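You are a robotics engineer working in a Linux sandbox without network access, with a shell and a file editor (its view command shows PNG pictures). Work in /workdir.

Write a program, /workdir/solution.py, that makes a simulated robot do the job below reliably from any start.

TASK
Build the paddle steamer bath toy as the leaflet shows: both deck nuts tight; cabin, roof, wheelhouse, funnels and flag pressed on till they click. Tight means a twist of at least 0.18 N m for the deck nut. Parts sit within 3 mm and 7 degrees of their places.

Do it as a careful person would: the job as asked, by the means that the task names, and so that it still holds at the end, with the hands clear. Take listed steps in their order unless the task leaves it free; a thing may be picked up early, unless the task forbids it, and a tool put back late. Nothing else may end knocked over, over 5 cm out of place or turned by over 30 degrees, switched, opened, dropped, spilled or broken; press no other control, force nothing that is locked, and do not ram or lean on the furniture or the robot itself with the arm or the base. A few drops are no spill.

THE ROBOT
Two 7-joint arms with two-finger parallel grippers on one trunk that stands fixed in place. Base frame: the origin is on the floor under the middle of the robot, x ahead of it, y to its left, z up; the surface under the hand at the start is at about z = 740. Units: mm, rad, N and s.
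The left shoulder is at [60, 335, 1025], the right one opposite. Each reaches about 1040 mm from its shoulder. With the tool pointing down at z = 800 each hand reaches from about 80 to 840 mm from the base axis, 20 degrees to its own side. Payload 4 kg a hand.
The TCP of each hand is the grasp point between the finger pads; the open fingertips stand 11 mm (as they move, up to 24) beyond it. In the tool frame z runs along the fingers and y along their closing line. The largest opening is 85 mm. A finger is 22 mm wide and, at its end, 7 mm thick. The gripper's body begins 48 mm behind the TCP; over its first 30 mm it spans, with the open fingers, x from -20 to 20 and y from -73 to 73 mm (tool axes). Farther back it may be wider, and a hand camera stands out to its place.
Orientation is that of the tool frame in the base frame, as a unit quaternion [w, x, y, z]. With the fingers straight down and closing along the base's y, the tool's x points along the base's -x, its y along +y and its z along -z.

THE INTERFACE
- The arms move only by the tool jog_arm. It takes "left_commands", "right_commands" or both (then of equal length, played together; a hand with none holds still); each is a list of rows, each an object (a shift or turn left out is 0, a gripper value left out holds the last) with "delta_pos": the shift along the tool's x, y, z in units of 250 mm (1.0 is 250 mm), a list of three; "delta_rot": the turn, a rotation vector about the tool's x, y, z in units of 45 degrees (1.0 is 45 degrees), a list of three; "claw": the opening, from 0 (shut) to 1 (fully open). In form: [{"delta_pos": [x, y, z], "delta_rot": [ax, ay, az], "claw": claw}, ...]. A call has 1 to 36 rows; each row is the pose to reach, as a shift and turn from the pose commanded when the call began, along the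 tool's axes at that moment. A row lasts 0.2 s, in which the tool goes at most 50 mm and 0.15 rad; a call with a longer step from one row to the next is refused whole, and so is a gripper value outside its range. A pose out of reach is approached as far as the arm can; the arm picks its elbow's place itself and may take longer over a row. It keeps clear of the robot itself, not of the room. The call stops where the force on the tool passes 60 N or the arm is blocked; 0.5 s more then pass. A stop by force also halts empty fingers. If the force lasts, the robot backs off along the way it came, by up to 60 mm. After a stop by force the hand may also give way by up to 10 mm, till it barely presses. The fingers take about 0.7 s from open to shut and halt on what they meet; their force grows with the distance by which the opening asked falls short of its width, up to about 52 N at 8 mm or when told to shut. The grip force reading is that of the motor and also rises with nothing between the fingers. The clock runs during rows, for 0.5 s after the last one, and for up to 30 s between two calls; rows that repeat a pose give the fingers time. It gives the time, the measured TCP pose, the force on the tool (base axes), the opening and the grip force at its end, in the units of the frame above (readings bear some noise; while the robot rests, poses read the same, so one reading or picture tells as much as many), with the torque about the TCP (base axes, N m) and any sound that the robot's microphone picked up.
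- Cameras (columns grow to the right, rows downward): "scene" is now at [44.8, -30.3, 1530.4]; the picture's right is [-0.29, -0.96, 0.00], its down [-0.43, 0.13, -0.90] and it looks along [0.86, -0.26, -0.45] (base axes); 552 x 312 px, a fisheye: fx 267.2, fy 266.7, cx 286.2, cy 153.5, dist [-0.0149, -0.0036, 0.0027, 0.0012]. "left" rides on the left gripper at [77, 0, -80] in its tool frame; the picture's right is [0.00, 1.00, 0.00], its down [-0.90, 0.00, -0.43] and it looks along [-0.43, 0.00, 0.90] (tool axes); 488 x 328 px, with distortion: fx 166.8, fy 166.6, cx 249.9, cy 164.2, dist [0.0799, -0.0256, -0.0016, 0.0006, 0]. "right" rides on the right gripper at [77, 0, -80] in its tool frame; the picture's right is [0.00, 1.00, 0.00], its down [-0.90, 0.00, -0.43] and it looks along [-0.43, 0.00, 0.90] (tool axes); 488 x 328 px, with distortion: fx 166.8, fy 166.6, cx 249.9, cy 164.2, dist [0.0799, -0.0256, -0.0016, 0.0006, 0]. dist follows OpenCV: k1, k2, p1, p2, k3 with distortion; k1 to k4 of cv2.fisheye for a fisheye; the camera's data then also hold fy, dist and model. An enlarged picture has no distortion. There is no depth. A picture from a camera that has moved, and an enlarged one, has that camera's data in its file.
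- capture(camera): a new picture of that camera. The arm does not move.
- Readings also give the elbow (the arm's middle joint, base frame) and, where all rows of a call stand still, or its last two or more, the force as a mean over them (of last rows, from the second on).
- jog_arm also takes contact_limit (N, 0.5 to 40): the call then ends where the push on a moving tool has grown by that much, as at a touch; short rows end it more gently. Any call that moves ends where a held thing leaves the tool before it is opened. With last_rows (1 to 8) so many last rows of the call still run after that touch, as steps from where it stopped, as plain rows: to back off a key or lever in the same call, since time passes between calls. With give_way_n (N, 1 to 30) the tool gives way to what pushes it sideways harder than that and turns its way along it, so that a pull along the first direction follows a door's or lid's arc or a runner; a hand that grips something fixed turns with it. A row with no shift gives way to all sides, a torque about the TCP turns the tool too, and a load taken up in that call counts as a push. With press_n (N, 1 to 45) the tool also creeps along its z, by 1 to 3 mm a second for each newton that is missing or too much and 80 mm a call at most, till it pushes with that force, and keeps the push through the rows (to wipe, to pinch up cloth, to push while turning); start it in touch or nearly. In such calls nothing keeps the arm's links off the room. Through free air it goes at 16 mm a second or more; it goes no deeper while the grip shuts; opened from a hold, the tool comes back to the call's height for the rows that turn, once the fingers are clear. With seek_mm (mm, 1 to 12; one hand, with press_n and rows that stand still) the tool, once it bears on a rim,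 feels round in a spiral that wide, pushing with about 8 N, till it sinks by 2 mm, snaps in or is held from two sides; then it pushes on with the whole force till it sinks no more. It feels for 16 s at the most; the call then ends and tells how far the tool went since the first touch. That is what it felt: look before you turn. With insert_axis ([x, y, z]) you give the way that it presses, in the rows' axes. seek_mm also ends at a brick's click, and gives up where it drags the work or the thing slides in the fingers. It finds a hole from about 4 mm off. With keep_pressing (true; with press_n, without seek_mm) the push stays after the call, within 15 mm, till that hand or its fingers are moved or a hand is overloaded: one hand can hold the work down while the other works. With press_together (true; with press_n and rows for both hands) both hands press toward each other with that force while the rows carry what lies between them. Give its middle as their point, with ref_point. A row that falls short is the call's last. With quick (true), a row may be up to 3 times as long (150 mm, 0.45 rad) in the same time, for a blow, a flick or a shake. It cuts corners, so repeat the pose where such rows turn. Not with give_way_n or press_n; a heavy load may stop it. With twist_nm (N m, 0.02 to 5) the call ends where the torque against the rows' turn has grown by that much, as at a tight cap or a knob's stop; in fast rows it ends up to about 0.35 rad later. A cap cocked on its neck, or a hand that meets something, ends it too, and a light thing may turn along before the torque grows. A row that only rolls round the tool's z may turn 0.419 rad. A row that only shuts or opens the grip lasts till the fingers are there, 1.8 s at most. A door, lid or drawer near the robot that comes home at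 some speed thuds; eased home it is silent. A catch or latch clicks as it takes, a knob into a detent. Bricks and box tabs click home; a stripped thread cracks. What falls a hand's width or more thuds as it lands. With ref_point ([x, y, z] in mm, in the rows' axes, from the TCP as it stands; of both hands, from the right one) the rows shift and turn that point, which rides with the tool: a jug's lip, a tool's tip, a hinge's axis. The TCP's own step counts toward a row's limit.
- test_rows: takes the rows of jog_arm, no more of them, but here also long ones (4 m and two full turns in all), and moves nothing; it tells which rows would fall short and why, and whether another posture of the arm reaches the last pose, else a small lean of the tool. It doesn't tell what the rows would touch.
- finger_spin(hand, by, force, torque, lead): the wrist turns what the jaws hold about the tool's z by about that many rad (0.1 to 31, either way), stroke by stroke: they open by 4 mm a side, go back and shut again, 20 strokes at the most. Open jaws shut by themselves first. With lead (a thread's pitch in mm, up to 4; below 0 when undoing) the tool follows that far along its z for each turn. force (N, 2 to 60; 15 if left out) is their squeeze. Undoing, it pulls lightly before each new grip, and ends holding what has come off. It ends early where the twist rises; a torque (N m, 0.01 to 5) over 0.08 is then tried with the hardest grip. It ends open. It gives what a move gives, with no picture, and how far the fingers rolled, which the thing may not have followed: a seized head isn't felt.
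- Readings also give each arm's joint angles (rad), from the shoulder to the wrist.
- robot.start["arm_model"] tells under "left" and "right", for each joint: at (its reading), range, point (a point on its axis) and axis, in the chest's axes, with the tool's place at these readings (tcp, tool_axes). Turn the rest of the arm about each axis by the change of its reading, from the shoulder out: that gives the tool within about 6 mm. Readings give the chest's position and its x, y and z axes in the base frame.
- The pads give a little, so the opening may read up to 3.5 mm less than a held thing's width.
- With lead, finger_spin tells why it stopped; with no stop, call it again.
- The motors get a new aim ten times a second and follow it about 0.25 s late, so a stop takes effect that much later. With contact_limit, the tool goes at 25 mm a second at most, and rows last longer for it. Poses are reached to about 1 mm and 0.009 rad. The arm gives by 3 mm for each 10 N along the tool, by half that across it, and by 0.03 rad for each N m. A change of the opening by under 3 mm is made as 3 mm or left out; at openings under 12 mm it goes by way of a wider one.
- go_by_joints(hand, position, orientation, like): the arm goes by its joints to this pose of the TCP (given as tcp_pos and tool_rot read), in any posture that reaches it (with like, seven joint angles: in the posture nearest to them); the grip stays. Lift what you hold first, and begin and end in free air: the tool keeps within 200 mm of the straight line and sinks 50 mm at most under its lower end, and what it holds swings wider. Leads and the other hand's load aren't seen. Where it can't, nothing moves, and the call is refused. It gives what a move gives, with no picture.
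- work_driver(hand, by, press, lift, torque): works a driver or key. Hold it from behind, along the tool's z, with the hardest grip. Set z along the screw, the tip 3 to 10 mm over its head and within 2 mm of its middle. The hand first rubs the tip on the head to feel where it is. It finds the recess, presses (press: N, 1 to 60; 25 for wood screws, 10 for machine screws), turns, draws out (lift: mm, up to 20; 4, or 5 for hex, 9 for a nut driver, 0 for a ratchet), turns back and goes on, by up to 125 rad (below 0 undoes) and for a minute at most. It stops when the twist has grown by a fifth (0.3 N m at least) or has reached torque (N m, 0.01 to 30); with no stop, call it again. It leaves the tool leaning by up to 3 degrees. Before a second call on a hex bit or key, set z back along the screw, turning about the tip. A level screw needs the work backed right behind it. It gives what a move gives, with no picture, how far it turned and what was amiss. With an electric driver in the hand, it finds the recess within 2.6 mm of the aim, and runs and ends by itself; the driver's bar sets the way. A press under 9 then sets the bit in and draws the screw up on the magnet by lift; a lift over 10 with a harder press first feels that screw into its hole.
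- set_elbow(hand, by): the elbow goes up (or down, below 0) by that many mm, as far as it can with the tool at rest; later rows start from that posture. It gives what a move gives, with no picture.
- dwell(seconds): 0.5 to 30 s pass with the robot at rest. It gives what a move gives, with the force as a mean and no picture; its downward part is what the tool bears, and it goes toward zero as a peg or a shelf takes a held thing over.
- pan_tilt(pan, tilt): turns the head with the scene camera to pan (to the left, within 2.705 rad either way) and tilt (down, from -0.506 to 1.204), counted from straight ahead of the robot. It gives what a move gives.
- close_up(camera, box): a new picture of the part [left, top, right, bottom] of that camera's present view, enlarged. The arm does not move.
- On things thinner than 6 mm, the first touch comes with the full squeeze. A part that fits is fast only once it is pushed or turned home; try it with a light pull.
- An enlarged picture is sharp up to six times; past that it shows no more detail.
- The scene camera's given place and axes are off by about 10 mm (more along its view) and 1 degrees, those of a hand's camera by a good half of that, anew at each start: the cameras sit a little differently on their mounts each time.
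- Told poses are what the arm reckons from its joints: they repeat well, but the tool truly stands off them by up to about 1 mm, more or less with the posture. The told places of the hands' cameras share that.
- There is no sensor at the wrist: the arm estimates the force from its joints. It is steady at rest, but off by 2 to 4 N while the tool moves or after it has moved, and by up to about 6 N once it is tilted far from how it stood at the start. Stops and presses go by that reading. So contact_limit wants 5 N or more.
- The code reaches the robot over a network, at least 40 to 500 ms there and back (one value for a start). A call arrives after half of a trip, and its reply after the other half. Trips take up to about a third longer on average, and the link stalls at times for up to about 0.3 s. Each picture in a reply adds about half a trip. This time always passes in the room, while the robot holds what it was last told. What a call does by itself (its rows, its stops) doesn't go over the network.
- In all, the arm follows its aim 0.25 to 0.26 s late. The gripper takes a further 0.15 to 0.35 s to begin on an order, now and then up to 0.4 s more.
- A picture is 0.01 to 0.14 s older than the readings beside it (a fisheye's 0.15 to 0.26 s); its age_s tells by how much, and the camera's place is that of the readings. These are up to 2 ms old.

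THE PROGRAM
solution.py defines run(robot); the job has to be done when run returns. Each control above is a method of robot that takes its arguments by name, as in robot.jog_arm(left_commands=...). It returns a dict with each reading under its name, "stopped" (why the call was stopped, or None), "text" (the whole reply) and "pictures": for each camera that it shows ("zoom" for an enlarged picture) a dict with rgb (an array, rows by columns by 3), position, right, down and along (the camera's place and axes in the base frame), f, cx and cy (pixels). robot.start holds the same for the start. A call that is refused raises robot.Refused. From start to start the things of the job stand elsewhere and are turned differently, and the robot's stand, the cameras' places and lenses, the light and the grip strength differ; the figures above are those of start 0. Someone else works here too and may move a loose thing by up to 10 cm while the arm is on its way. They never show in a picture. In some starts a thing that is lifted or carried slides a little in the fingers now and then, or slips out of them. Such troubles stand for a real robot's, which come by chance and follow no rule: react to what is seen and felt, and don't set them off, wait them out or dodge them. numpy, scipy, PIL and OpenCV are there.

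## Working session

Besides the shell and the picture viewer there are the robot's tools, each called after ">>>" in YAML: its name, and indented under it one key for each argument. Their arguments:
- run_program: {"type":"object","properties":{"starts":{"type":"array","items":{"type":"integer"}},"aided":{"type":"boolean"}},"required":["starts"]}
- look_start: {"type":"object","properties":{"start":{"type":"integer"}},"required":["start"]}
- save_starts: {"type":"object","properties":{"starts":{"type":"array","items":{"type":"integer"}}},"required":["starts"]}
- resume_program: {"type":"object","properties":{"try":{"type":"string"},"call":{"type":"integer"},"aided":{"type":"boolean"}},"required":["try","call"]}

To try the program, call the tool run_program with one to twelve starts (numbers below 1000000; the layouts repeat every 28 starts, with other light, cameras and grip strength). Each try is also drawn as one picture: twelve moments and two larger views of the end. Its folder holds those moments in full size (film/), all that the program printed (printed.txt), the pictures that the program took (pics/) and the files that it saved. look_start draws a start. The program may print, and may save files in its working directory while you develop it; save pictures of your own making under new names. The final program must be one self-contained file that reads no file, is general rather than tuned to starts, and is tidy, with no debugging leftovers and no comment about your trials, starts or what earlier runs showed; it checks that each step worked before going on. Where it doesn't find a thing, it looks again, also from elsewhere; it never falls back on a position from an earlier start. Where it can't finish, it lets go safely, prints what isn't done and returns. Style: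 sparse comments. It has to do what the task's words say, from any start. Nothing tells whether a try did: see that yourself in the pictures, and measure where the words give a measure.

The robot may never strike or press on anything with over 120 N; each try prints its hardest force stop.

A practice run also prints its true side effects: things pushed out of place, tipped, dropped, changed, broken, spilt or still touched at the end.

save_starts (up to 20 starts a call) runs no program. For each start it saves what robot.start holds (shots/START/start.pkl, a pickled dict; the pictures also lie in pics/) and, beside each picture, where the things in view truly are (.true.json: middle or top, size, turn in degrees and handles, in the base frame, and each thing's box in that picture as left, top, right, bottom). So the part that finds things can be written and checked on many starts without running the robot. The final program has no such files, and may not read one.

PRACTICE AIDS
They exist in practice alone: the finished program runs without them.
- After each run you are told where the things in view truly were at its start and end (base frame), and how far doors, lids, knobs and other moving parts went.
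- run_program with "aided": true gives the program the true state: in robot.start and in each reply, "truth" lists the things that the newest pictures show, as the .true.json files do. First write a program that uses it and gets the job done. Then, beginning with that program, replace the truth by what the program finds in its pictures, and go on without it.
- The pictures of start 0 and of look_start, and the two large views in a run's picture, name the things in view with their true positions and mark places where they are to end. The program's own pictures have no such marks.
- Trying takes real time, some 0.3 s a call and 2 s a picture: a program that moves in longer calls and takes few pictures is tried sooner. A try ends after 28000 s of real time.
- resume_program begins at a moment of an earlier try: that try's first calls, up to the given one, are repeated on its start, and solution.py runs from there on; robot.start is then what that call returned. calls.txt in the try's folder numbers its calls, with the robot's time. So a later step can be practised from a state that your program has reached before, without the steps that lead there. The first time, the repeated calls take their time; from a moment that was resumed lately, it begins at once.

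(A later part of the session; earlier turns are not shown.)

```bash
cd /workdir && cat src/d_robot.py src/e_plan.py
```

```text
# ---------------------------------------------------------------- the robot

HAND_CAMERA = shift(77, 0, -80) @ ry(-25.6) @ rz(90)
UPPER_ARM, FOREARM, HAND = 420.8, 314.4, 309.5
JOINT_LIMITS = np.array([3.054, 2.199, 3.054, 2.53, 3.054, 2.042, 3.054])
WIDE_OPEN = 85


class Setback(Exception):
    """Something didn't work out. Looking again and retrying may help."""


class Link:
    """The robot, its latest readings, and the catches it has heard take."""

    def __init__(self, robot):
        self.robot, self.state = robot, dict(robot.start)
        self.clicked, self.catches = False, 0

    def __call__(self, control, **arguments):
        try:
            reply = getattr(self.robot, control)(**arguments)
        except self.robot.Refused as refusal:
            raise Setback(f"{control} was refused: {refusal}") from refusal
        self.state.update(reply)
        sounds = "".join(re.findall("heard:.*", reply["text"]))
        clicks = len(re.findall("snap|click", sounds))
        self.clicked |= clicks > 0
        self.catches += clicks - sounds.count("pop")
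        return reply


class Camera:
    def __init__(self, link, name):
        self.link, self.name, self.lens = link, name, link.state["pictures"][name]
        self.mount, self.gains = np.eye(4), np.ones(3)

    def picture(self, middle, half):
        size = np.array(self.lens["rgb"].shape[1::-1])
        middle = np.clip(middle, half + 0.5, size - half - 0.5)
        return self.link("close_up", camera=self.name, box=np.r_[middle - half, middle + half].tolist())["pictures"]["zoom"]

    def view(self, picture):
        return View(picture, self.mount, self.gains)

    def balance(self, view, points, tint):
        """Sets the colour gains from points that mostly have that tint."""
        colours = sample(view.rgb, view.project(points)[None])[0][view.shows(points)]
        if len(colours) > 20:
            seen = np.median(colours / (colours.mean(1, keepdims=True) + 1e-3), 0)
            self.gains = self.gains * tint / np.clip(seen, 0.8, 1.25)


def spins(axis, angles):
    i, j = (axis + 1) % 3, (axis + 2) % 3
    matrices = np.zeros((*angles.shape, 3, 3))
    matrices[..., axis, axis] = 1
    matrices[..., i, i] = matrices[..., j, j] = np.cos(angles)
    matrices[..., j, i], matrices[..., i, j] = np.sin(angles), -np.sin(angles)
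    return matrices


class Arm:
    def __init__(self, link, name):
        self.link, self.name, self.side = link, name, 1 if name == "left" else -1
        self.shoulder = np.array([60, 330 * self.side, 1025])
        self.parking = shift(250, 520 * self.side, 1000) @ rz(30 * self.side) @ rx(180)
        self.camera = Camera(link, name)
        self.part = self.hold = self.way_back = self.other = None
        self.steadying = False

    def read(self, name):
        return np.array(self.link.state[f"{self.name}_{name}"], float)

    @property
    def tool(self):
        return twist(np.r_[self.read("tcp_pos"), Rotation.from_quat(np.roll(self.read("tool_rot"), -1)).as_rotvec()])

    @property
    def opening(self):
        return float(self.read("opening"))

    @property
    def shape(self):
        return gripper(int(np.clip(self.opening, 0, WIDE_OPEN)))

    def postures(self, tools):
        """For each tool pose: how awkward it is (inf when out of reach), and the best joint angles."""
        wrist = tools[:, :3, 3] - HAND * tools[:, :3, 2] - self.shoulder
        span = np.clip(norm(wrist, axis=1, keepdims=True), 200, 734)
        ahead = unit(wrist)
        up = unit([0, 0, 1] - ahead * ahead[:, 2:])
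        along = (UPPER_ARM ** 2 - FOREARM ** 2 + span ** 2) / (2 * span)
        swivel = np.radians(np.arange(-20, 71, 15))[:, None, None]
        elbow = ahead * along + np.sqrt(UPPER_ARM ** 2 - along ** 2) * (
            up * np.cos(swivel) + np.cross(up, ahead) * self.side * np.sin(swivel))
        q1, q2 = np.arctan2(elbow[..., 1], elbow[..., 0]), np.arccos(elbow[..., 2] / UPPER_ARM)
        frame = spins(2, q1) @ spins(1, q2)
        forearm = ((ahead * span - elbow)[..., None, :] @ frame)[..., 0, :]
        q3, q4 = np.arctan2(forearm[..., 1], forearm[..., 0]), np.arccos(forearm[..., 2] / FOREARM)
        rest = np.swapaxes(frame @ spins(2, q3) @ spins(1, q4), -1, -2) @ (tools[:, :3, :3] * [-1, -1, 1])
        q5, q6 = np.arctan2(rest[..., 1, 2], rest[..., 0, 2]), np.arccos(np.clip(rest[..., 2, 2], -1, 1))
        q7 = np.arctan2(rest[..., 2, 1], -rest[..., 2, 0])
        joints = np.stack([-self.side * q1, q2, self.side * q3, q4, self.side * q5, q6, self.side * q7], -1)
        room = JOINT_LIMITS - np.abs(joints)
        cost = (0.7 * (swivel[..., 0] - 0.2) ** 2 + 5 * np.sum(np.maximum(0.6 - room, 0) ** 2, -1) + 0.1 * q5 ** 2
                + 1.5 * ramp(q4, 0.6, 0.2) ** 2 + 1.5 * ramp(q6, 0.5, 0.1))
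        cost[(room.min(-1) < 0.12) | (q4 < 0.2)] = np.inf
        return cost.min(0), joints[cost.argmin(0), np.arange(len(tools))]

    def within_reach(self, tool):
        wrist = tool[:3, 3] - HAND * tool[:3, 2] - self.shoulder
        excess = max(0, norm(wrist[:2]) - np.sqrt(max(731.7 ** 2 - wrist[2] ** 2, 0)))
        return shift(*-excess * unit(wrist[:2])) @ tool

    def drawn_back(self, tool):
        """Pointing down with much the same spin, high up and at an easy distance."""
        facing = heading(tool[:3, 3] - HAND * tool[:3, 2] - self.shoulder)
        return shift(*self.shoulder) @ rz(facing) @ shift(450) @ rz(np.clip(self._chart(tool)[6] - facing, -150, 150)) @ rx(180)

    def _chart(self, tool):
        """Place, lean and spin. The spin jumps only where the last joint can't pass."""
        swing = unit(np.cross([0, 0, -1], tool[:3, 2])) * np.radians(180 - lean(tool))
        facing = heading(tool[:3, 3] - HAND * tool[:3, 2] - self.shoulder)
        spin = heading(twist(np.r_[0, 0, 0, -swing])[:3, :3] @ tool[:3, 0])
        return np.r_[tool[:3, 3], swing, facing + wrap(spin - facing)]

    def spin_to(self, tool):
        return self._chart(tool)[6] - self._chart(self.tool)[6]

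    def path(self, *stops, pace=45.0):
        """Rows through the stops, easing into and out of each."""
        poses = []
        for start, end in zip(stops, stops[1:]):
            a, b = self._chart(start), self._chart(end)
            if alike(start, end, 120, 12):
                b[6] = a[6] + wrap(b[6] - a[6])
            count = int(1.6 * max(norm(b[:3] - a[:3]) / pace, (norm(b[3:6] - a[3:6]) + np.radians(abs(b[6] - a[6]))) / 0.148)) + 1
            for share in (1 - np.cos(np.arange(1, count + 1) * np.pi / count)) / 2:
                c = a + (b - a) * share
                poses.append(twist(c) @ rz(c[6]) @ rx(180))
        return poses

    def _rows(self, origin, poses, opening=None):
        claw = {} if opening is None else {"claw": float(np.clip(opening / WIDE_OPEN, 0, 1))}
        changes = [untwist(inv(origin) @ pose) for pose in poses]
        for before, change in zip(changes, changes[1:]):
            if norm((change - before)[3:]) > np.pi:
                change[3:] -= 2 * np.pi * unit(change[3:])
        return {f"{self.name}_commands": [
            {"delta_pos": (c[:3] / 250).tolist(), "delta_rot": (c[3:] * 4 / np.pi).tolist(), **claw} for c in changes]}

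    def can_follow(self, poses):
        poses = poses[::-(1 + len(poses) // 36)][::-1]
        return "fall short" not in self.link("test_rows", **self._rows(self.tool, poses))["text"]

    def jog(self, poses, opening=None, **options):
        """Moves through the poses and tells why it stopped early, if it did."""
        origin = self.tool
        for i in range(0, len(poses), 36):
            stopped = self.link("jog_arm", **self._rows(origin, poses[i:i + 36], opening), **options)["stopped"]
            if stopped:
                return stopped
            origin = poses[i:i + 36][-1]
        return None

    def glide(self, *stops, pace=45.0):
        stopped = self.jog(self.path(self.tool, *stops, pace=pace) + [stops[-1]] * 2)
        if stopped or norm(self.read("wrist_force")) > 13:
            raise Setback(f"the {self.name} arm {stopped or 'has met something'}")

    def rise(self, by):
        self.ease_off()
        self.glide(shift(z=by) @ self.tool, pace=20)

    def feel(self, way, force):
        """Moves along way till it meets that much force, and tells how far it got."""
        start, count = self.tool, int(min(norm(way) / 2.5, 33)) + 1
        self.jog([shift(*np.multiply(way, min(i, count) / count)) @ start for i in range(1, count + 2)], contact_limit=force)
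        return (self.tool - start)[:3, 3] @ unit(np.array(way, float))

    def _pressing_way(self):
        """Down, and a little towards the shoulder, since the arm gives outwards under load."""
        return unit(np.r_[0.2 * unit((self.shoulder - self.tool[:3, 3])[:2]), -1])

    def press(self, force, **options):
        way = [0, 0, -1] if "seek_mm" in options else self._pressing_way()
        self.jog([self.tool] * 10, press_n=force, insert_axis=(way @ self.tool[:3, :3]).tolist(), **options)

    def deepen(self, force):
        """Changes the push by about that much."""
        self.jog([shift(*0.65 * force * share * self._pressing_way()) @ self.tool for share in (0.3, 0.7, 1, 1)])

    def ease_off(self):
        for _ in range(3):
            if self.read("wrist_force")[2] > 7:
                self.deepen(-self.read("wrist_force")[2])

    def grip(self, opening):
        self.jog([self.tool] * 2, opening)
        return self.opening

    def swing_to(self, tool):
        self.link("go_by_joints", hand=self.name, position=tool[:3, 3].tolist(), like=self.postures(tool[None])[1][0].tolist(),
                  orientation=np.roll(Rotation.from_matrix(tool[:3, :3]).as_quat(), 1).tolist())

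    def look(self, points, margin=8.0):
        """A view that frames the points."""
        lens = self.camera.lens
        local = apply(inv(self.tool @ HAND_CAMERA @ self.camera.mount), points)
        local = np.vstack([local + [s * margin, s * margin, 0] for s in (1, -1)])
        flat = np.clip(local[:, :2] / np.maximum(local[:, 2:], 1), [-1.35, -0.95], [1.35, 0.95])
        matrix = np.array([[lens["f"], 0, lens["cx"]], [0, lens["fy"], lens["cy"]], [0, 0, 1]])
        pixels = cv2.projectPoints(level(flat, 1), np.zeros(3), np.zeros(3), matrix, np.array(lens["dist"], float))[0][:, 0]
        size = np.array(lens["rgb"].shape[1::-1])
        half = size / 2 * np.clip(np.max(np.ptp(pixels, axis=0) / size), 1 / 6, 0.99)
        view = self.camera.view(self.camera.picture((pixels.min(0) + pixels.max(0)) / 2, half))
        view.tool = view.told @ inv(HAND_CAMERA)
        view.blockers = [(self.shape, view.tool), (self.other.shape, self.other.tool)]
        return view


# ---------------------------------------------------------------- what lies where, and how to move it

HOVER, BERTH_GAP = 50, 12
FOOTPRINT = Model([(None, p) for p in (np.vstack([level(PLAN, 0), level(PLAN, 60)]), box(1, 59, -69, 69, 0, 60),
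                                       box(135, 180, -12, 12, 0, 60))], spacing=9)


class Part:
    def __init__(self, kind):
        self.kind, self.pose, self.failed_grasps = kind, None, []
        # Once the part is on the boat: where it belongs, and whether it has clicked or is tight.
        self.seat, self.fast = None, False

    @property
    def centre(self):
        return apply(self.pose, self.kind.model.centre)

    @property
    def corners(self):
        return apply(self.pose, self.kind.model.corners)


class Bench:
    def __init__(self):
        self.top, self.area = 740.0, np.array([480.0, 1080, -680, 680])
        self.leaflet, self.boat = Part(LEAFLET), Part(HULL)
        self.trays = [Part(GREEN_TRAY), Part(GREY_TRAY)]
        self.loose = [Part(step.kind) for step in sorted(STEPS, key=lambda step: -step.kind.model.radius)]
        self.built = [(HULL, np.eye(4))]

    def floor(self, point):
        inside = any(within(apply(inv(t.pose), point), (-143, 143, -118, 118)) for t in self.trays if t.pose is not None)
        return self.top + TRAY_FLOOR * inside

    def things(self, *without):
        return [(p.kind.obstacle, p.pose) for p in [self.leaflet, self.boat, *self.trays, *self.loose]
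                if p.pose is not None and p not in without]

    def cloud(self, *without):
        return np.vstack([apply(pose, model.cloud) for model, pose in self.things(*without)] + [np.zeros((1, 3))])

    def move_boat(self, pose):
        change, self.boat.pose = pose @ inv(self.boat.pose), pose
        for part in self.loose:
            if part.seat is not None:
                part.pose, part.seat = change @ part.pose, change @ part.seat

    def attach(self, part, place):
        self.loose.remove(part)
        self.built.insert(0 if part.kind is DECK else len(self.built), (part.kind, place))
        # Parts with play say nothing about where the boat is.
        solids = [(None if kind in (AXLE, BALLAST) else colour, apply(at, p)) for kind, at in self.built for colour, p in kind.model.solids]
        marks = [(colour, apply(at, p)) for kind, at in self.built for colour, p in kind.model.marks]
        self.boat.kind = Kind("boat", Model(solids, marks, 3, np.concatenate([kind.model.rounding for kind, _ in self.built])))

    def place_of(self, kind):
        return next(place for built, place in self.built if built is kind)

    def berths(self, left, right):
        """Places for the hull where each arm can work on its end, each with its cost."""
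        scenery = KDTree(self.cloud(self.boat, *self.loose)[:, :2])
        middle = self.area[2:].mean()
        berths = []
        for x, y, yaw in itertools.product(range(65, 190, 15), range(-130, 131, 10), range(-150, -74, 15)):
            pose = shift(self.area[0] + x, middle + y, self.boat.pose[2, 3]) @ rz(yaw)
            outline = apply(pose, FOOTPRINT.cloud)[:, :2]
            spots = apply(pose, [(x, 0, 0) for x in (MAST_X, *STUDS, 15)])
            far_left, far_right = (norm((spots - arm.shoulder)[:, :2], axis=1) for arm in (left, right))
            if outline[:, 0].min() < self.area[0] - 5 or max(*far_left[:2], far_right[2], min(far_left[3], far_right[3])) > 685:
                continue
            gap = scenery.query(outline, distance_upper_bound=30)[0].min()
            if gap > 10:
                gaps = np.array([*self.gaps(pose).values(), 60])
                berths.append((pose, ramp(far_right, 640, 780) @ [1, 1, 2, 2] + ramp(far_left[3], 640, 780) + ((yaw + 120) / 45) ** 2
                               + ramp(gap, 25, 10) + 3 * ramp(gaps.min(), 55, 10) + 3 * np.sum(gaps < BERTH_GAP)
                               + 1.5 * ramp(spots[:, 0].min() - self.area[0], 100, 40)))
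        if not berths:
            raise Setback("there is no room for the hull")
        return sorted(berths, key=lambda berth: berth[1])[:60]

    def gaps(self, berth):
        return {p: FOOTPRINT.clearance(berth, apply(p.pose, p.kind.model.cloud[::5]), 60) for p in self.loose if p.pose is not None}

    def in_the_way(self, berth):
        return [part for part, gap in self.gaps(berth).items() if gap < BERTH_GAP]

    def free_spots(self, part, arms, berth):
        """A few roomy places off the berth to put a part down, each with its cost."""
        places = grid(np.arange(self.area[0] + 60, 760, 10), range(-450, 451, 10), [0])
        cloud = np.vstack([self.cloud(part), apply(berth, FOOTPRINT.cloud)])
        room = KDTree(cloud[:, :2]).query(places[:, :2])[0] - part.kind.model.radius
        elbow_room = KDTree(cloud[cloud[:, 2] > self.top + 25, :2]).query(places[:, :2])[0]
        cost = np.where(room > 5, 2 * ramp(room, 30, 5) + 1.5 * ramp(elbow_room, 130, 30) + ramp(places[:, 0] - self.area[0], 120, 60), np.inf)
        far = [norm((places - arm.shoulder)[:, :2], axis=1) for arm in arms]
        spots = []
        for reach in (np.maximum(*far), far[1], far[1], far[0]):
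            best = np.argmin(cost + 3 * ramp(reach, 600, 850))
            if np.isfinite(cost[best]):
                spots.append((shift(*places[best, :2], self.floor(places[best])), cost[best]))
                cost[norm(places - places[best], axis=1) < 70] = np.inf
        return spots


Move = collections.namedtuple("Move", "cost arm grasp target opening release final")


class Planner:
    """Chooses the arm, the grasp and the target for moving one part."""

    def __init__(self, bench, arms, part, most_slant=93, keep_off=(), more_grasps=()):
        self.bench, self.arms, self.part, self.kind, self.most_slant = bench, arms, part, part.kind, most_slant
        self.cloud = np.vstack([bench.cloud(part), *keep_off])
        self.grasps = [*self.kind.grasps, *more_grasps]
        self.tools, self.widths, self.costs, self.finals = map(np.array, zip(*self.grasps))
        self.rooms, self.encloses = {}, functools.cache(self._encloses)

    def effort(self, arm, tools, widths, floor):
        """Cost of tool poses as far as the arm and the surface go."""
        cost = np.full(len(tools), np.inf)
        fine = np.zeros(len(tools), bool)
        for width in set(widths):
            corners = gripper(width + 6).corners
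            heights = tools[widths == width, 2, :3] @ corners.T - np.where(corners[:, 2] < -30, 6, 0.1)
            fine[widths == width] = heights.min(1) + (tools[:, 2, 3] - floor)[widths == width] > 0
        fine &= (tools[:, 2, 2] < -np.cos(np.radians(self.most_slant))) & (np.abs(tools[:, 2, 1]) < 0.5)
        if fine.any():
            tools, again = np.unique(tools[fine].round(4) + 0.0, axis=0, return_inverse=True)
            strain = np.maximum(arm.postures(tools)[0], arm.postures(shift(z=HOVER) @ tools)[0])
            slant = 1.2 * np.arccos(-tools[:, 2, 2]) + 1.5 * np.maximum(-tools[:, 2, 0], 0) + 4 * np.abs(tools[:, 2, 1])
            cost[fine] = (strain + slant)[again.ravel()]
        return cost

    def room(self, tool, width):
        """Cost of having things close by the fingers, and the opening that suits."""
        key = (width, *tool.round(3).ravel())
        if key not in self.rooms:
            shut = gripper(width + 1).clearance(tool, self.cloud, 5)
            free, opening = 0, width
            for gap in (7, 4.5, 2.5, 1.5):
                if shut > 0.5 and free < min(gap, 4):
                    wider = min(width + 2 * gap, WIDE_OPEN)
                    free, opening = max((free, opening), (gripper(wider).clearance(tool, self.cloud, min(gap, 5)), wider))
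            self.rooms[key] = (4 * ramp(free, 5, 0.5) ** 2 if free > 0.5 else np.inf), opening
        return self.rooms[key]

    def _encloses(self, index):
        return gripper(self.widths[index] + 4).clearance(self.tools[index], self.kind.model.cloud, 1) > 0.6

    def options(self, source, targets, final):
        """Rows of (least cost, arm, grasp, target, turn), cheapest first."""
        poses, extras = map(np.array, zip(*targets))
        model = self.kind.model
        floors = np.array([min(self.bench.floor(apply(pose, model.centre)), apply(pose, model.corners)[:, 2].min()) for pose in [*poses, source]])
        rows = [np.zeros((0, 5))]
        for a, arm in enumerate(self.arms):
            picks = source @ self.tools
            cost = self.effort(arm, picks, self.widths, floors[-1]) + np.where(self.finals | (not final), self.costs, np.inf)
            for known, extra in [(arm.tool, -0.4)] + [(tool, 3) for tool in self.part.failed_grasps]:
                cost += extra * ((np.sum(picks[:, :3, :3] * known[:3, :3], (1, 2)) > 2.97) & (norm((picks - known)[:, :2, 3], axis=1) < 15))
            usable = (g for g in np.argsort(cost)
                      if np.isfinite(cost[g]) and self.encloses(g) and np.isfinite(self.room(picks[g], self.widths[g])[0]))
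            usable = np.fromiter(itertools.islice(usable, 100), int)
            g, t, k = (i.ravel() for i in np.meshgrid(usable, range(len(poses)), range(len(self.kind.turns))))
            total = cost[g] + extras[t] + self.effort(arm, poses[t] @ self.kind.turns[k] @ self.tools[g], self.widths[g], floors[t])
            rows.append(np.c_[total, np.full(len(g), a), g, t, k][np.isfinite(total)])
        rows = np.vstack(rows)
        return rows[np.argsort(rows[:, 0])]

    def best(self, source, targets, final=True, onward=lambda index: 0, limit=np.inf):
        move = None
        for least, *indices in self.options(source, targets, final) if targets else ():
            if least >= limit:
                break
            a, g, t, k = map(int, indices)
            grasp, target = self.grasps[g], targets[t][0] @ self.kind.turns[k]
            tight, opening = self.room(source @ grasp.tool, grasp.width)
            if least + tight < limit and least + tight + onward(t) < limit:
                cramped, release = self.room(target @ grasp.tool, grasp.width)
                if least + tight + cramped + onward(t) < limit:
                    limit = least + tight + cramped + onward(t)
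                    move = Move(limit, self.arms[a], grasp, target, opening, release, final)
        return move

    def straight_to(self, target):
        return self.best(self.part.pose, [(target, 0)])

    def off(self, berth, onward=lambda pose: 0, limit=np.inf):
        """The best move to a free spot off the berth, if any. onward: the cost of going on from a pose."""
        bench, part = self.bench, self.part
        as_it_lies = shift(*-part.centre[:2], -part.corners[:, 2].min()) @ part.pose
        rests = [(rest, 3) for rest in self.kind.resting_poses(45) if self.kind.steady(rest)]
        rests += [(shift(z=2) @ turn @ as_it_lies, 6) for turn in ROUND[::3]]
        stages = [(spot @ rest, cost + extra) for spot, cost in bench.free_spots(part, self.arms, berth) for rest, extra in rests]
        planner = Planner(bench, self.arms, part, more_grasps=improvised_grasps(self.kind.model, part.pose, bench.floor(part.centre)))
        return planner.best(part.pose, stages, False, functools.cache(lambda index: onward(stages[index][0])), limit)

    def towards(self, targets):
        """The move to one of the targets, or to a stop on the way that allows a better grasp."""
        direct = self.best(self.part.pose, targets)
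        if direct and direct.cost < 8 or self.kind is HULL:
            return direct

        def onward(pose):
            move = self.best(pose, targets)
            return move.cost if move else 20 + lean(pose @ inv(targets[0][0])) / 10

        return self.off(self.bench.boat.pose, onward, direct.cost if direct else np.inf) or direct
```

```bash
cd /workdir && cat src/f_work.py
```

```text
# ---------------------------------------------------------------- looking and carrying

FAINT_FIT, FAIR_FIT, SURE_FIT = 0.2, 0.4, 0.55
TABLE_TINT = (0.995, 1.045, 0.96)
TRIES = 8


def fit_held(kind, pose, view, origin):
    """Fits a part in the fingers. It may have slid the way gravity pulls now, or pulled at the lift."""
    def attempt(axes, slide, slack):
        # A round socket may have rolled between the pads.
        roll = 8 * np.abs(pose[:3, 2] @ axes[:3, :3]) * (kind in (FLAG, RUDDER))
        fit = Fit(kind.model, shift(*-slide * axes[:3, 2]) @ pose, [view], slack + np.r_[0, 0, 0, roll], 3,
                  pivot=np.c_[axes[:, :3], view.tool @ [0, 0, 15, 1]])
        drift = apply(fit.pose - pose, kind.model.centre) @ axes[:3, :3]
        return fit.score - 0.1 * (1 + norm(drift[:2]) if slide else norm(drift)), fit

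    attempts = [attempt(view.tool, 0, (1, 1, 0.5, 0.3, 0.5, 0.3) if origin.grasp.final else (2, 2, 2, 4, 2, 4))]
    attempts += [attempt(axes, slide, (0.3, 0.3, 4, 0.3, 0.3, 0.3)) for axes in (np.eye(4), pose @ inv(origin.target)) for slide in (-3, 4, 8)]
    return max(attempts, key=lambda pair: pair[0])[1]


class Worker:
    def __init__(self, robot):
        self.link = Link(robot)
        self.arms = left, right = Arm(self.link, "left"), Arm(self.link, "right")
        left.other, right.other = right, left
        self.head = Camera(self.link, "scene")
        self.glances = itertools.cycle([(0.0, 0.83), (0.1, 0.8), (-0.1, 0.86)])
        self.bench = Bench()

    def get_ready(self):
        """Calibrates the three cameras on the hull and finds everything on the table."""
        bench = self.bench = Bench()
        pan, tilt = next(self.glances)
        self.link("pan_tilt", pan=pan, tilt=tilt)
        for arm in self.arms:
            arm.swing_to(arm.parking)
        picture = self.panorama()
        self.head.balance(self.head.view(picture), grid(range(540, 860, 10), range(-560, 561, 10), [bench.top]), TABLE_TINT)
        if not self.spot(self.head.view(picture), bench.leaflet, FAINT_FIT):
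            raise Setback("the leaflet is not in sight")
        if not self.spot(self.head.view(picture), bench.boat, FAINT_FIT):
            raise Setback("the hull is not in sight")
        seen = bench.boat.pose
        for arm in self.arms[::-1]:
            self.calibrate(arm)
        picture = self.panorama()
        self.calibrate_head(self.head.view(picture), seen)
        self.find_table(self.head.view(picture))
        self.take_stock(self.head.view(picture))
        self.find([part for part in bench.loose if part.pose is None])

    def panorama(self):
        for arm in self.arms:
            self.park(arm)
        lens = self.head.lens
        return stitch([self.head.picture(np.array([lens["cx"] + aside, lens["cy"]]), np.array([60, 60])) for aside in (0, -108, 108)], 1150)

    @staticmethod
    def vantage(arm, point, spin=0):
        facing = shift(*point) @ rz(heading(point - arm.shoulder))
        return arm.within_reach(facing @ shift(-95 + abs(spin) / 2, 0, 130) @ ry(-18) @ rz(spin * arm.side) @ rx(180))

    def calibrate(self, arm):
        """Finds how the hand's camera sits on its mount by viewing the hull from three sides."""
        bench, boat = self.bench, self.bench.boat
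        sights = []
        for spin in (80, 0, -80):
            self.travel(arm, self.vantage(arm, boat.centre, spin))
            if not sights:
                table = grid(boat.centre[0] + np.arange(-150, 150, 8), boat.centre[1] + np.arange(-150, 150, 8), [bench.top])
                arm.camera.balance(arm.look(table), table[HULL.model.distance(apply(inv(boat.pose), table)) > 50], TABLE_TINT)
            view = arm.look(boat.corners, 20 if sights else 45)
            if not self.spot(view, boat, FAINT_FIT, boat.centre, 150):
                raise Setback("the hull is not where it was")
            ray = unit(boat.centre - view.pose[:3, 3])
            fit = max((Fit(HULL.model, shift(*depth * ray) @ pose, [view], (10, 10, 25, 2, 2, 2), 14, pivot=view.pose)
                       for pose in (boat.pose, HULL.settled(boat.pose, bench.top)) for depth in (0, -14, 14)), key=lambda f: f.score)
            sights.append((view.told, inv(view.pose) @ fit.pose))
        corners = box(-140, 140, -45, 45, 0, 60)

        def misfit(v):
            hull = apply(shift(*v[6:9]) @ rz(v[9]), corners)
            errors = [apply(told @ twist(v) @ seen, corners) - hull for told, seen in sights]
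            return np.r_[np.ravel(errors) / 2, v[:6] / [8, 8, 15, 0.02, 0.02, 0.02], v[8] - bench.top]

        v = least_squares(misfit, np.r_[np.zeros(6), boat.pose[:3, 3], heading(boat.pose[:3, 0])], x_scale="jac").x
        note("mount", arm.name, twist(v), shift(*v[6:9]) @ rz(v[9]), "rms", 2 * np.std(misfit(v)[:-7]), arm.camera.gains)  # DEV
        if np.std(misfit(v)[:-7]) > 0.6:
            raise Setback("the views of the hull don't agree")
        arm.camera.mount, boat.pose = twist(v), shift(*v[6:9]) @ rz(v[9])

    def calibrate_head(self, view, seen):
        """Corrects the head's camera so that it sees the hull where the hands do."""
        bench, boat = self.bench, self.bench.boat
        fit = search(view, HULL, bench.area, lambda _: bench.top, bench.things(boat), [seen])
        if not fit or not alike(fit.pose, seen, 6, 2):
            raise Setback("the hull has moved")
        turn = np.cross(*unit(view.local(np.array([boat.centre, apply(seen, HULL.model.centre)]))))
        guess = view.pose @ twist(np.r_[0, 0, 0, turn]) @ inv(view.pose) @ boat.pose
        fit = Fit(HULL.model, guess, [view], (10, 10, 25, 1, 1, 1.5), 10, pivot=view.pose)
        self.head.mount = inv(view.told) @ boat.pose @ inv(fit.pose) @ view.pose
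        note("head", self.head.mount, self.head.gains, fit.score)  # DEV

    def find_table(self, view):
        """Finds the wooden edging at the front and the sides."""
        bench = self.bench
        for side, across, along in ((0, range(620, 420, -2), range(-400, 401, 40)),
                                    (2, range(-400, -780, -2), range(540, 1200, 20)), (3, range(400, 780, 2), range(540, 1200, 20))):
            strip = grid(across, along, [bench.top])[:, [1, 0, 2] if side else [0, 1, 2]]
            colours = sample(view.rgb, view.project(strip).reshape(len(across), -1, 2))
            wood = np.median(colours @ [1, -1, 0] / (colours.max(2) + 20), 1) > 0.06
            if wood.any():
                bench.area[side] = across[np.argmax(wood)]

    def take_stock(self, view):
        bench = self.bench
        for part in [bench.leaflet, *bench.trays]:
            self.spot(view, part, FAINT_FIT)
        for part in bench.loose:
            if part.kind is MAST and bench.trays[0].pose is not None:
                part.pose = bench.trays[0].pose @ shift(*MAST_HOLDER, TRAY_FLOOR)
            if not self.spot(view, part, SURE_FIT):
                part.pose = None

    def spot(self, view, part, least, place=None, radius=None):
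        """Looks for a part in a view, all over the table or within radius of a place."""
        bench = self.bench
        region = np.repeat(place[:2], 2) + [-radius, radius] * 2 if radius else bench.area
        fit = search(view, part.kind, region, bench.floor if part in bench.loose else lambda _: bench.top, bench.things(part),
                     [] if part.pose is None else [part.pose])
        note("spot", part.kind.name, *([fit.score, fit.share, fit.pose] if fit else []))  # DEV
        if not fit or fit.score * ramp(fit.share, 0, 0.5) < least:
            return False
        if part is bench.boat and part.pose is not None:
            bench.move_boat(fit.pose)
        part.pose = fit.pose if part.pose is None else part.kind.nearest(fit.pose, part.pose)
        return True

    def search_around(self, arm, part, place, radius):
        """An enlarged view of the part if it lies within radius of the place. Otherwise it counts as lost."""
        if self.spot(arm.look(place[None], radius + part.kind.model.radius), part, FAIR_FIT, place, radius):
            view = arm.look(part.corners, 30)
            if self.spot(view, part, FAIR_FIT, part.centre, 30):
                return view
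        part.pose = None
        return None

    def find(self, parts):
        """Looks for lost parts with the hands' cameras, where the head's suggests and then all over the table."""
        if not parts:
            return
        bench, view = self.bench, self.head.view(self.panorama())
        fits = [(part, search(view, part.kind, bench.area, bench.floor, bench.things(part))) for part in parts]
        stations = [([part], apply(fit.pose, part.kind.model.centre), 50) for part, fit in fits if fit]
        stations += [(parts, np.array([bench.area[0] + x, bench.area[2:].mean() + y, bench.top + 20]), 150)
                     for y in (-440, -220, 0, 220, 440) for x in (110, 340)]
        for wanted, place, radius in stations:
            arm = min(self.arms, key=lambda a: norm(place - a.shoulder))
            for part in wanted:
                if part.pose is None:
                    self.travel(arm, self.clear_above(arm, self.vantage(arm, place)))
                    self.search_around(arm, part, place, radius)

    def inspect(self, arm, part):
        """Measures a part and what lies around it from close by."""
        bench = self.bench
        view = arm.look(part.corners, 45)
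        for other in [*bench.trays, *bench.loose]:
            if other is not part and other.pose is not None and view.shows(apply(other.pose, other.kind.model.points)).mean() > 0.08:
                fit = Fit(other.kind.model, other.pose, [view], (3, 3, 0.3, 0.1, 0.1, 2), 5, bench.things(other))
                if fit.score > 0.5 and (fit.share > 0.4 or other in bench.trays):
                    other.pose = fit.pose
        if not self.spot(view, part, FAIR_FIT, part.centre, 40):
            view = self.search_around(arm, part, part.centre, 130)
            if not view:
                raise Setback(f"the {part.kind.name} is not where it was")
        self.refine(part, [view])
        return view

    def refine(self, part, views):
        """Fits a part both as lying flat and as leaning on something, and keeps what fits clearly better."""
        model, others = part.kind.model, self.bench.things(part)
        flat = Fit(model, part.kind.settled(part.pose, self.bench.floor(part.centre)), views, (4, 4, 0.8, 0.2, 0.2, 5), 3, others)
        leaning = Fit(model, part.pose, views, (4, 4, 2, 8, 8, 5), 3, others)
        part.pose = (leaning if leaning.score > flat.score + 0.1 else flat).pose
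        note("refine", part.kind.name, flat.score, flat.pose, leaning.score, leaning.pose)  # DEV

    def sight_boat(self, arm):
        bench, boat = self.bench, self.bench.boat
        if arm.part:
            arm.part.pose = arm.tool @ arm.hold
        for least in (SURE_FIT, 0.33):
            view = arm.look(boat.corners)
            fit = Fit(boat.kind.model, boat.kind.settled(boat.pose, bench.top), [view], (4, 4, 0.5, 0.2, 0.2, 2), 5, bench.things(boat))
            fit = fit.improved([shift(*offset) for offset in ring(7, 0, sides=6)] + [rz(4), rz(-4)], 0.6)
            note("sight", fit.score, fit.share, fit.change, fit.pose)  # DEV
            if fit.score > least:
                bench.move_boat(fit.pose)
                return view
            self.spot(arm.look(boat.corners, 110), boat, FAINT_FIT, boat.centre, 140)
        raise Setback("the boat is not where it was")

    def in_the_clear(self, arm, tools):
        cloud = self.bench.cloud(arm.part)
        cloud = cloud[cloud[:, 2] > self.bench.top + 28]
        if arm.part:
            bodies = [(arm.shape, np.eye(4)), (arm.part.kind.model, arm.hold)]
        else:
            bodies = [(gripper(opening), np.eye(4)) for opening in (WIDE_OPEN, 40, 10)]
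        return all(apply(tool @ at, model.corners)[:, 2].min() > self.bench.top + 45 and model.clearance(tool @ at, cloud, 15) >= 15
                   for tool in tools for model, at in bodies)

    def clear_above(self, arm, tool):
        tools = (arm.within_reach(shift(z=z) @ tool) for z in range(0, 200, 20))
        return next((tool for tool in tools if self.in_the_clear(arm, [tool])), arm.drawn_back(tool))

    def route(self, arm, goal):
        """Stops that lead over everything on the table."""
        for height in min(arm.tool[2, 3], goal[2, 3]) + np.arange(0, 260, 20):
            stops = [arm.within_reach(shift(z=max(0, height - end[2, 3])) @ end) for end in (arm.tool, goal)]
            if self.in_the_clear(arm, arm.path(*stops, pace=25)):
                break
        return [*stops, goal]

    def widest(self, tool, opening):
        """How far the fingers are free to open there, from that opening on."""
        cloud = self.bench.cloud()
        for wider in range(10, WIDE_OPEN + 1, 15):
            if wider > opening and gripper(wider).clearance(tool, cloud, 10) < 10:
                break
            opening = max(opening, wider)
        return opening

    def travel(self, arm, goal, least_opening=0):
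        if goal is not arm.parking and not arm.other.steadying:
            self.park(arm.other)
        opening = arm.opening if arm.part else self.widest(goal, least_opening)
        if alike(goal, arm.tool, 15, 12) and opening > arm.opening - 3:
            return arm.glide(goal)
        stops = self.route(arm, goal)
        if not arm.can_follow(arm.path(arm.tool, *stops)):
            arm.glide(*self.route(arm, arm.drawn_back(arm.tool)))
            arm.swing_to(arm.drawn_back(goal))
            stops = self.route(arm, goal)
        if abs(opening - arm.opening) > 3 and not arm.part:
            arm.glide(*stops[:-1])
            arm.grip(opening)
            stops = [goal]
        arm.glide(*stops, pace=22 if arm.part else 45)
        if not alike(goal, arm.tool, 8, 4):
            arm.glide(goal)
        if not alike(goal, arm.tool, 8, 4):
            raise Setback(f"the {arm.name} arm fell short")

    def park(self, arm):
        if not alike(arm.tool, arm.parking, 30, 30):
            self.travel(arm, arm.parking)

    def close_in(self, part, plan, measure):
        """Brings the fingers to a part, measuring and planning afresh until the plan holds."""
        view = goal = None
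        for _ in range(7):
            move = plan()
            if not move:
                raise Setback(f"there is no clear way to the {part.kind.name}")
            if view and not alike(part.pose @ move.grasp.tool, goal, np.inf, 30):
                part.failed_grasps.append(goal)
            arm, goal = move.arm, part.pose @ move.grasp.tool
            note("plan", part.kind.name, arm.name, move.final, move.cost, move.grasp.width, move.opening, move.release, arm._chart(goal), arm._chart(move.target @ move.grasp.tool))  # DEV
            if view and alike(shift(z=HOVER) @ goal, arm.tool, 15, 12):
                break
            part.failed_grasps.append(goal)
            self.travel(arm, shift(z=HOVER) @ goal, move.opening)
            part.failed_grasps.pop()
            view = measure(arm)
        else:
            raise Setback(f"no plan for the {part.kind.name} holds")
        arm.grip(move.opening if move.grasp.width else 0)
        arm.glide(arm.tool @ inv(view.tool) @ shift(z=35) @ goal)
        on_floor = apply(goal, gripper(move.grasp.width).corners)[:, 2].min() < self.bench.floor(part.centre) + 2.8
        if arm.feel([0, 0, -35 - 5 * on_floor], 7) < 31.5:
            part.failed_grasps.append(goal)
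            raise Setback(f"the fingers met something above the {part.kind.name}")
        return move, view

    def take(self, part, move, tool):
        arm = move.arm
        arm.grip(0)
        note("off", inv(tool) @ part.pose @ move.grasp.tool)  # DEV
        if abs(arm.opening - move.grasp.width) > 4 or arm.opening < 2:
            part.failed_grasps.append(tool)
            raise Setback(f"the fingers missed the {part.kind.name}")
        slip = untwist(inv(tool) @ part.pose @ move.grasp.tool)
        arm.part, arm.hold = part, twist(slip * [1, 0, 1, 0, 1, 0]) @ inv(move.grasp.tool)
        arm.way_back = move._replace(target=part.pose, release=move.opening)

    def pick(self, part, choose):
        """Lifts a part off the table with the move that choose gets from a planner."""
        if part.pose is None:
            self.find([part])
        if part.pose is None:
            raise Setback(f"the {part.kind.name} is nowhere to be seen")
        measure = self.sight_boat if part is self.bench.boat else lambda arm: self.inspect(arm, part)
        move, view = self.close_in(part, lambda: choose(Planner(self.bench, self.arms, part)), measure)
        close = move.arm.look(part.corners)
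        self.refine(part, [view, close])
        self.take(part, move, close.tool)
        move.arm.rise(HOVER)
        return move

    def weigh_up(self, arm, below=0):
        """Measures how the part sits in the fingers. The view also shows that many mm below it."""
        part = arm.part
        if arm.opening < 2:
            raise Setback(f"the {part.kind.name} has slipped out")
        part.pose = arm.tool @ arm.hold
        view = arm.look(np.vstack([part.corners, part.corners - [0, 0, below]]))
        fit = fit_held(part.kind, view.tool @ arm.hold, view, arm.way_back)
        _keep(fit)  # DEV
        note("hold", fit.score, fit.share, inv(view.tool @ shift(z=15)) @ fit.pose @ inv(arm.hold) @ shift(z=15))  # DEV
        arm.hold, part.pose = inv(view.tool) @ fit.pose, fit.pose
        return view

    def let_go(self, arm, opening):
        arm.ease_off()
        if arm.part:
            arm.part.pose = arm.tool @ arm.hold
        arm.grip(opening)
        arm.part, arm.hold, arm.steadying = None, None, False
        arm.rise(HOVER)
        arm.grip(self.widest(arm.tool, opening))

    def put_down(self, move):
        arm = move.arm
        self.travel(arm, shift(z=HOVER) @ move.target @ move.grasp.tool)
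        self.weigh_up(arm)
        arm.glide(shift(z=25) @ move.target @ inv(arm.hold), pace=20)
        if arm.feel([0, 0, -28], 6) < 18:
            arm.press(10, seek_mm=3)
        self.let_go(arm, move.release)

    def recover(self):
        """Frees both hands. A part in the air goes back to where it was taken."""
        for arm in sorted(self.arms, key=lambda a: a.steadying):
            part = arm.part
            if part and part.seat is None and arm.grip(0) > 2:
                self.put_down(arm.way_back)
            elif part and part.seat is None:
                arm.part = None
                part.pose = HULL.settled(arm.tool @ arm.hold, self.bench.top) if part.kind is HULL else None
            if arm.opening < WIDE_OPEN - 3 or arm.read("wrist_force")[2] > 7:
                self.let_go(arm, min(arm.opening + 6, WIDE_OPEN))

    def persist(self, action):
        for tries_left in range(TRIES)[::-1]:
            try:
                self.recover()
                return action()
            except Setback as setback:
                if not tries_left:
                    raise
                print(f"Trying again: {setback}")
```

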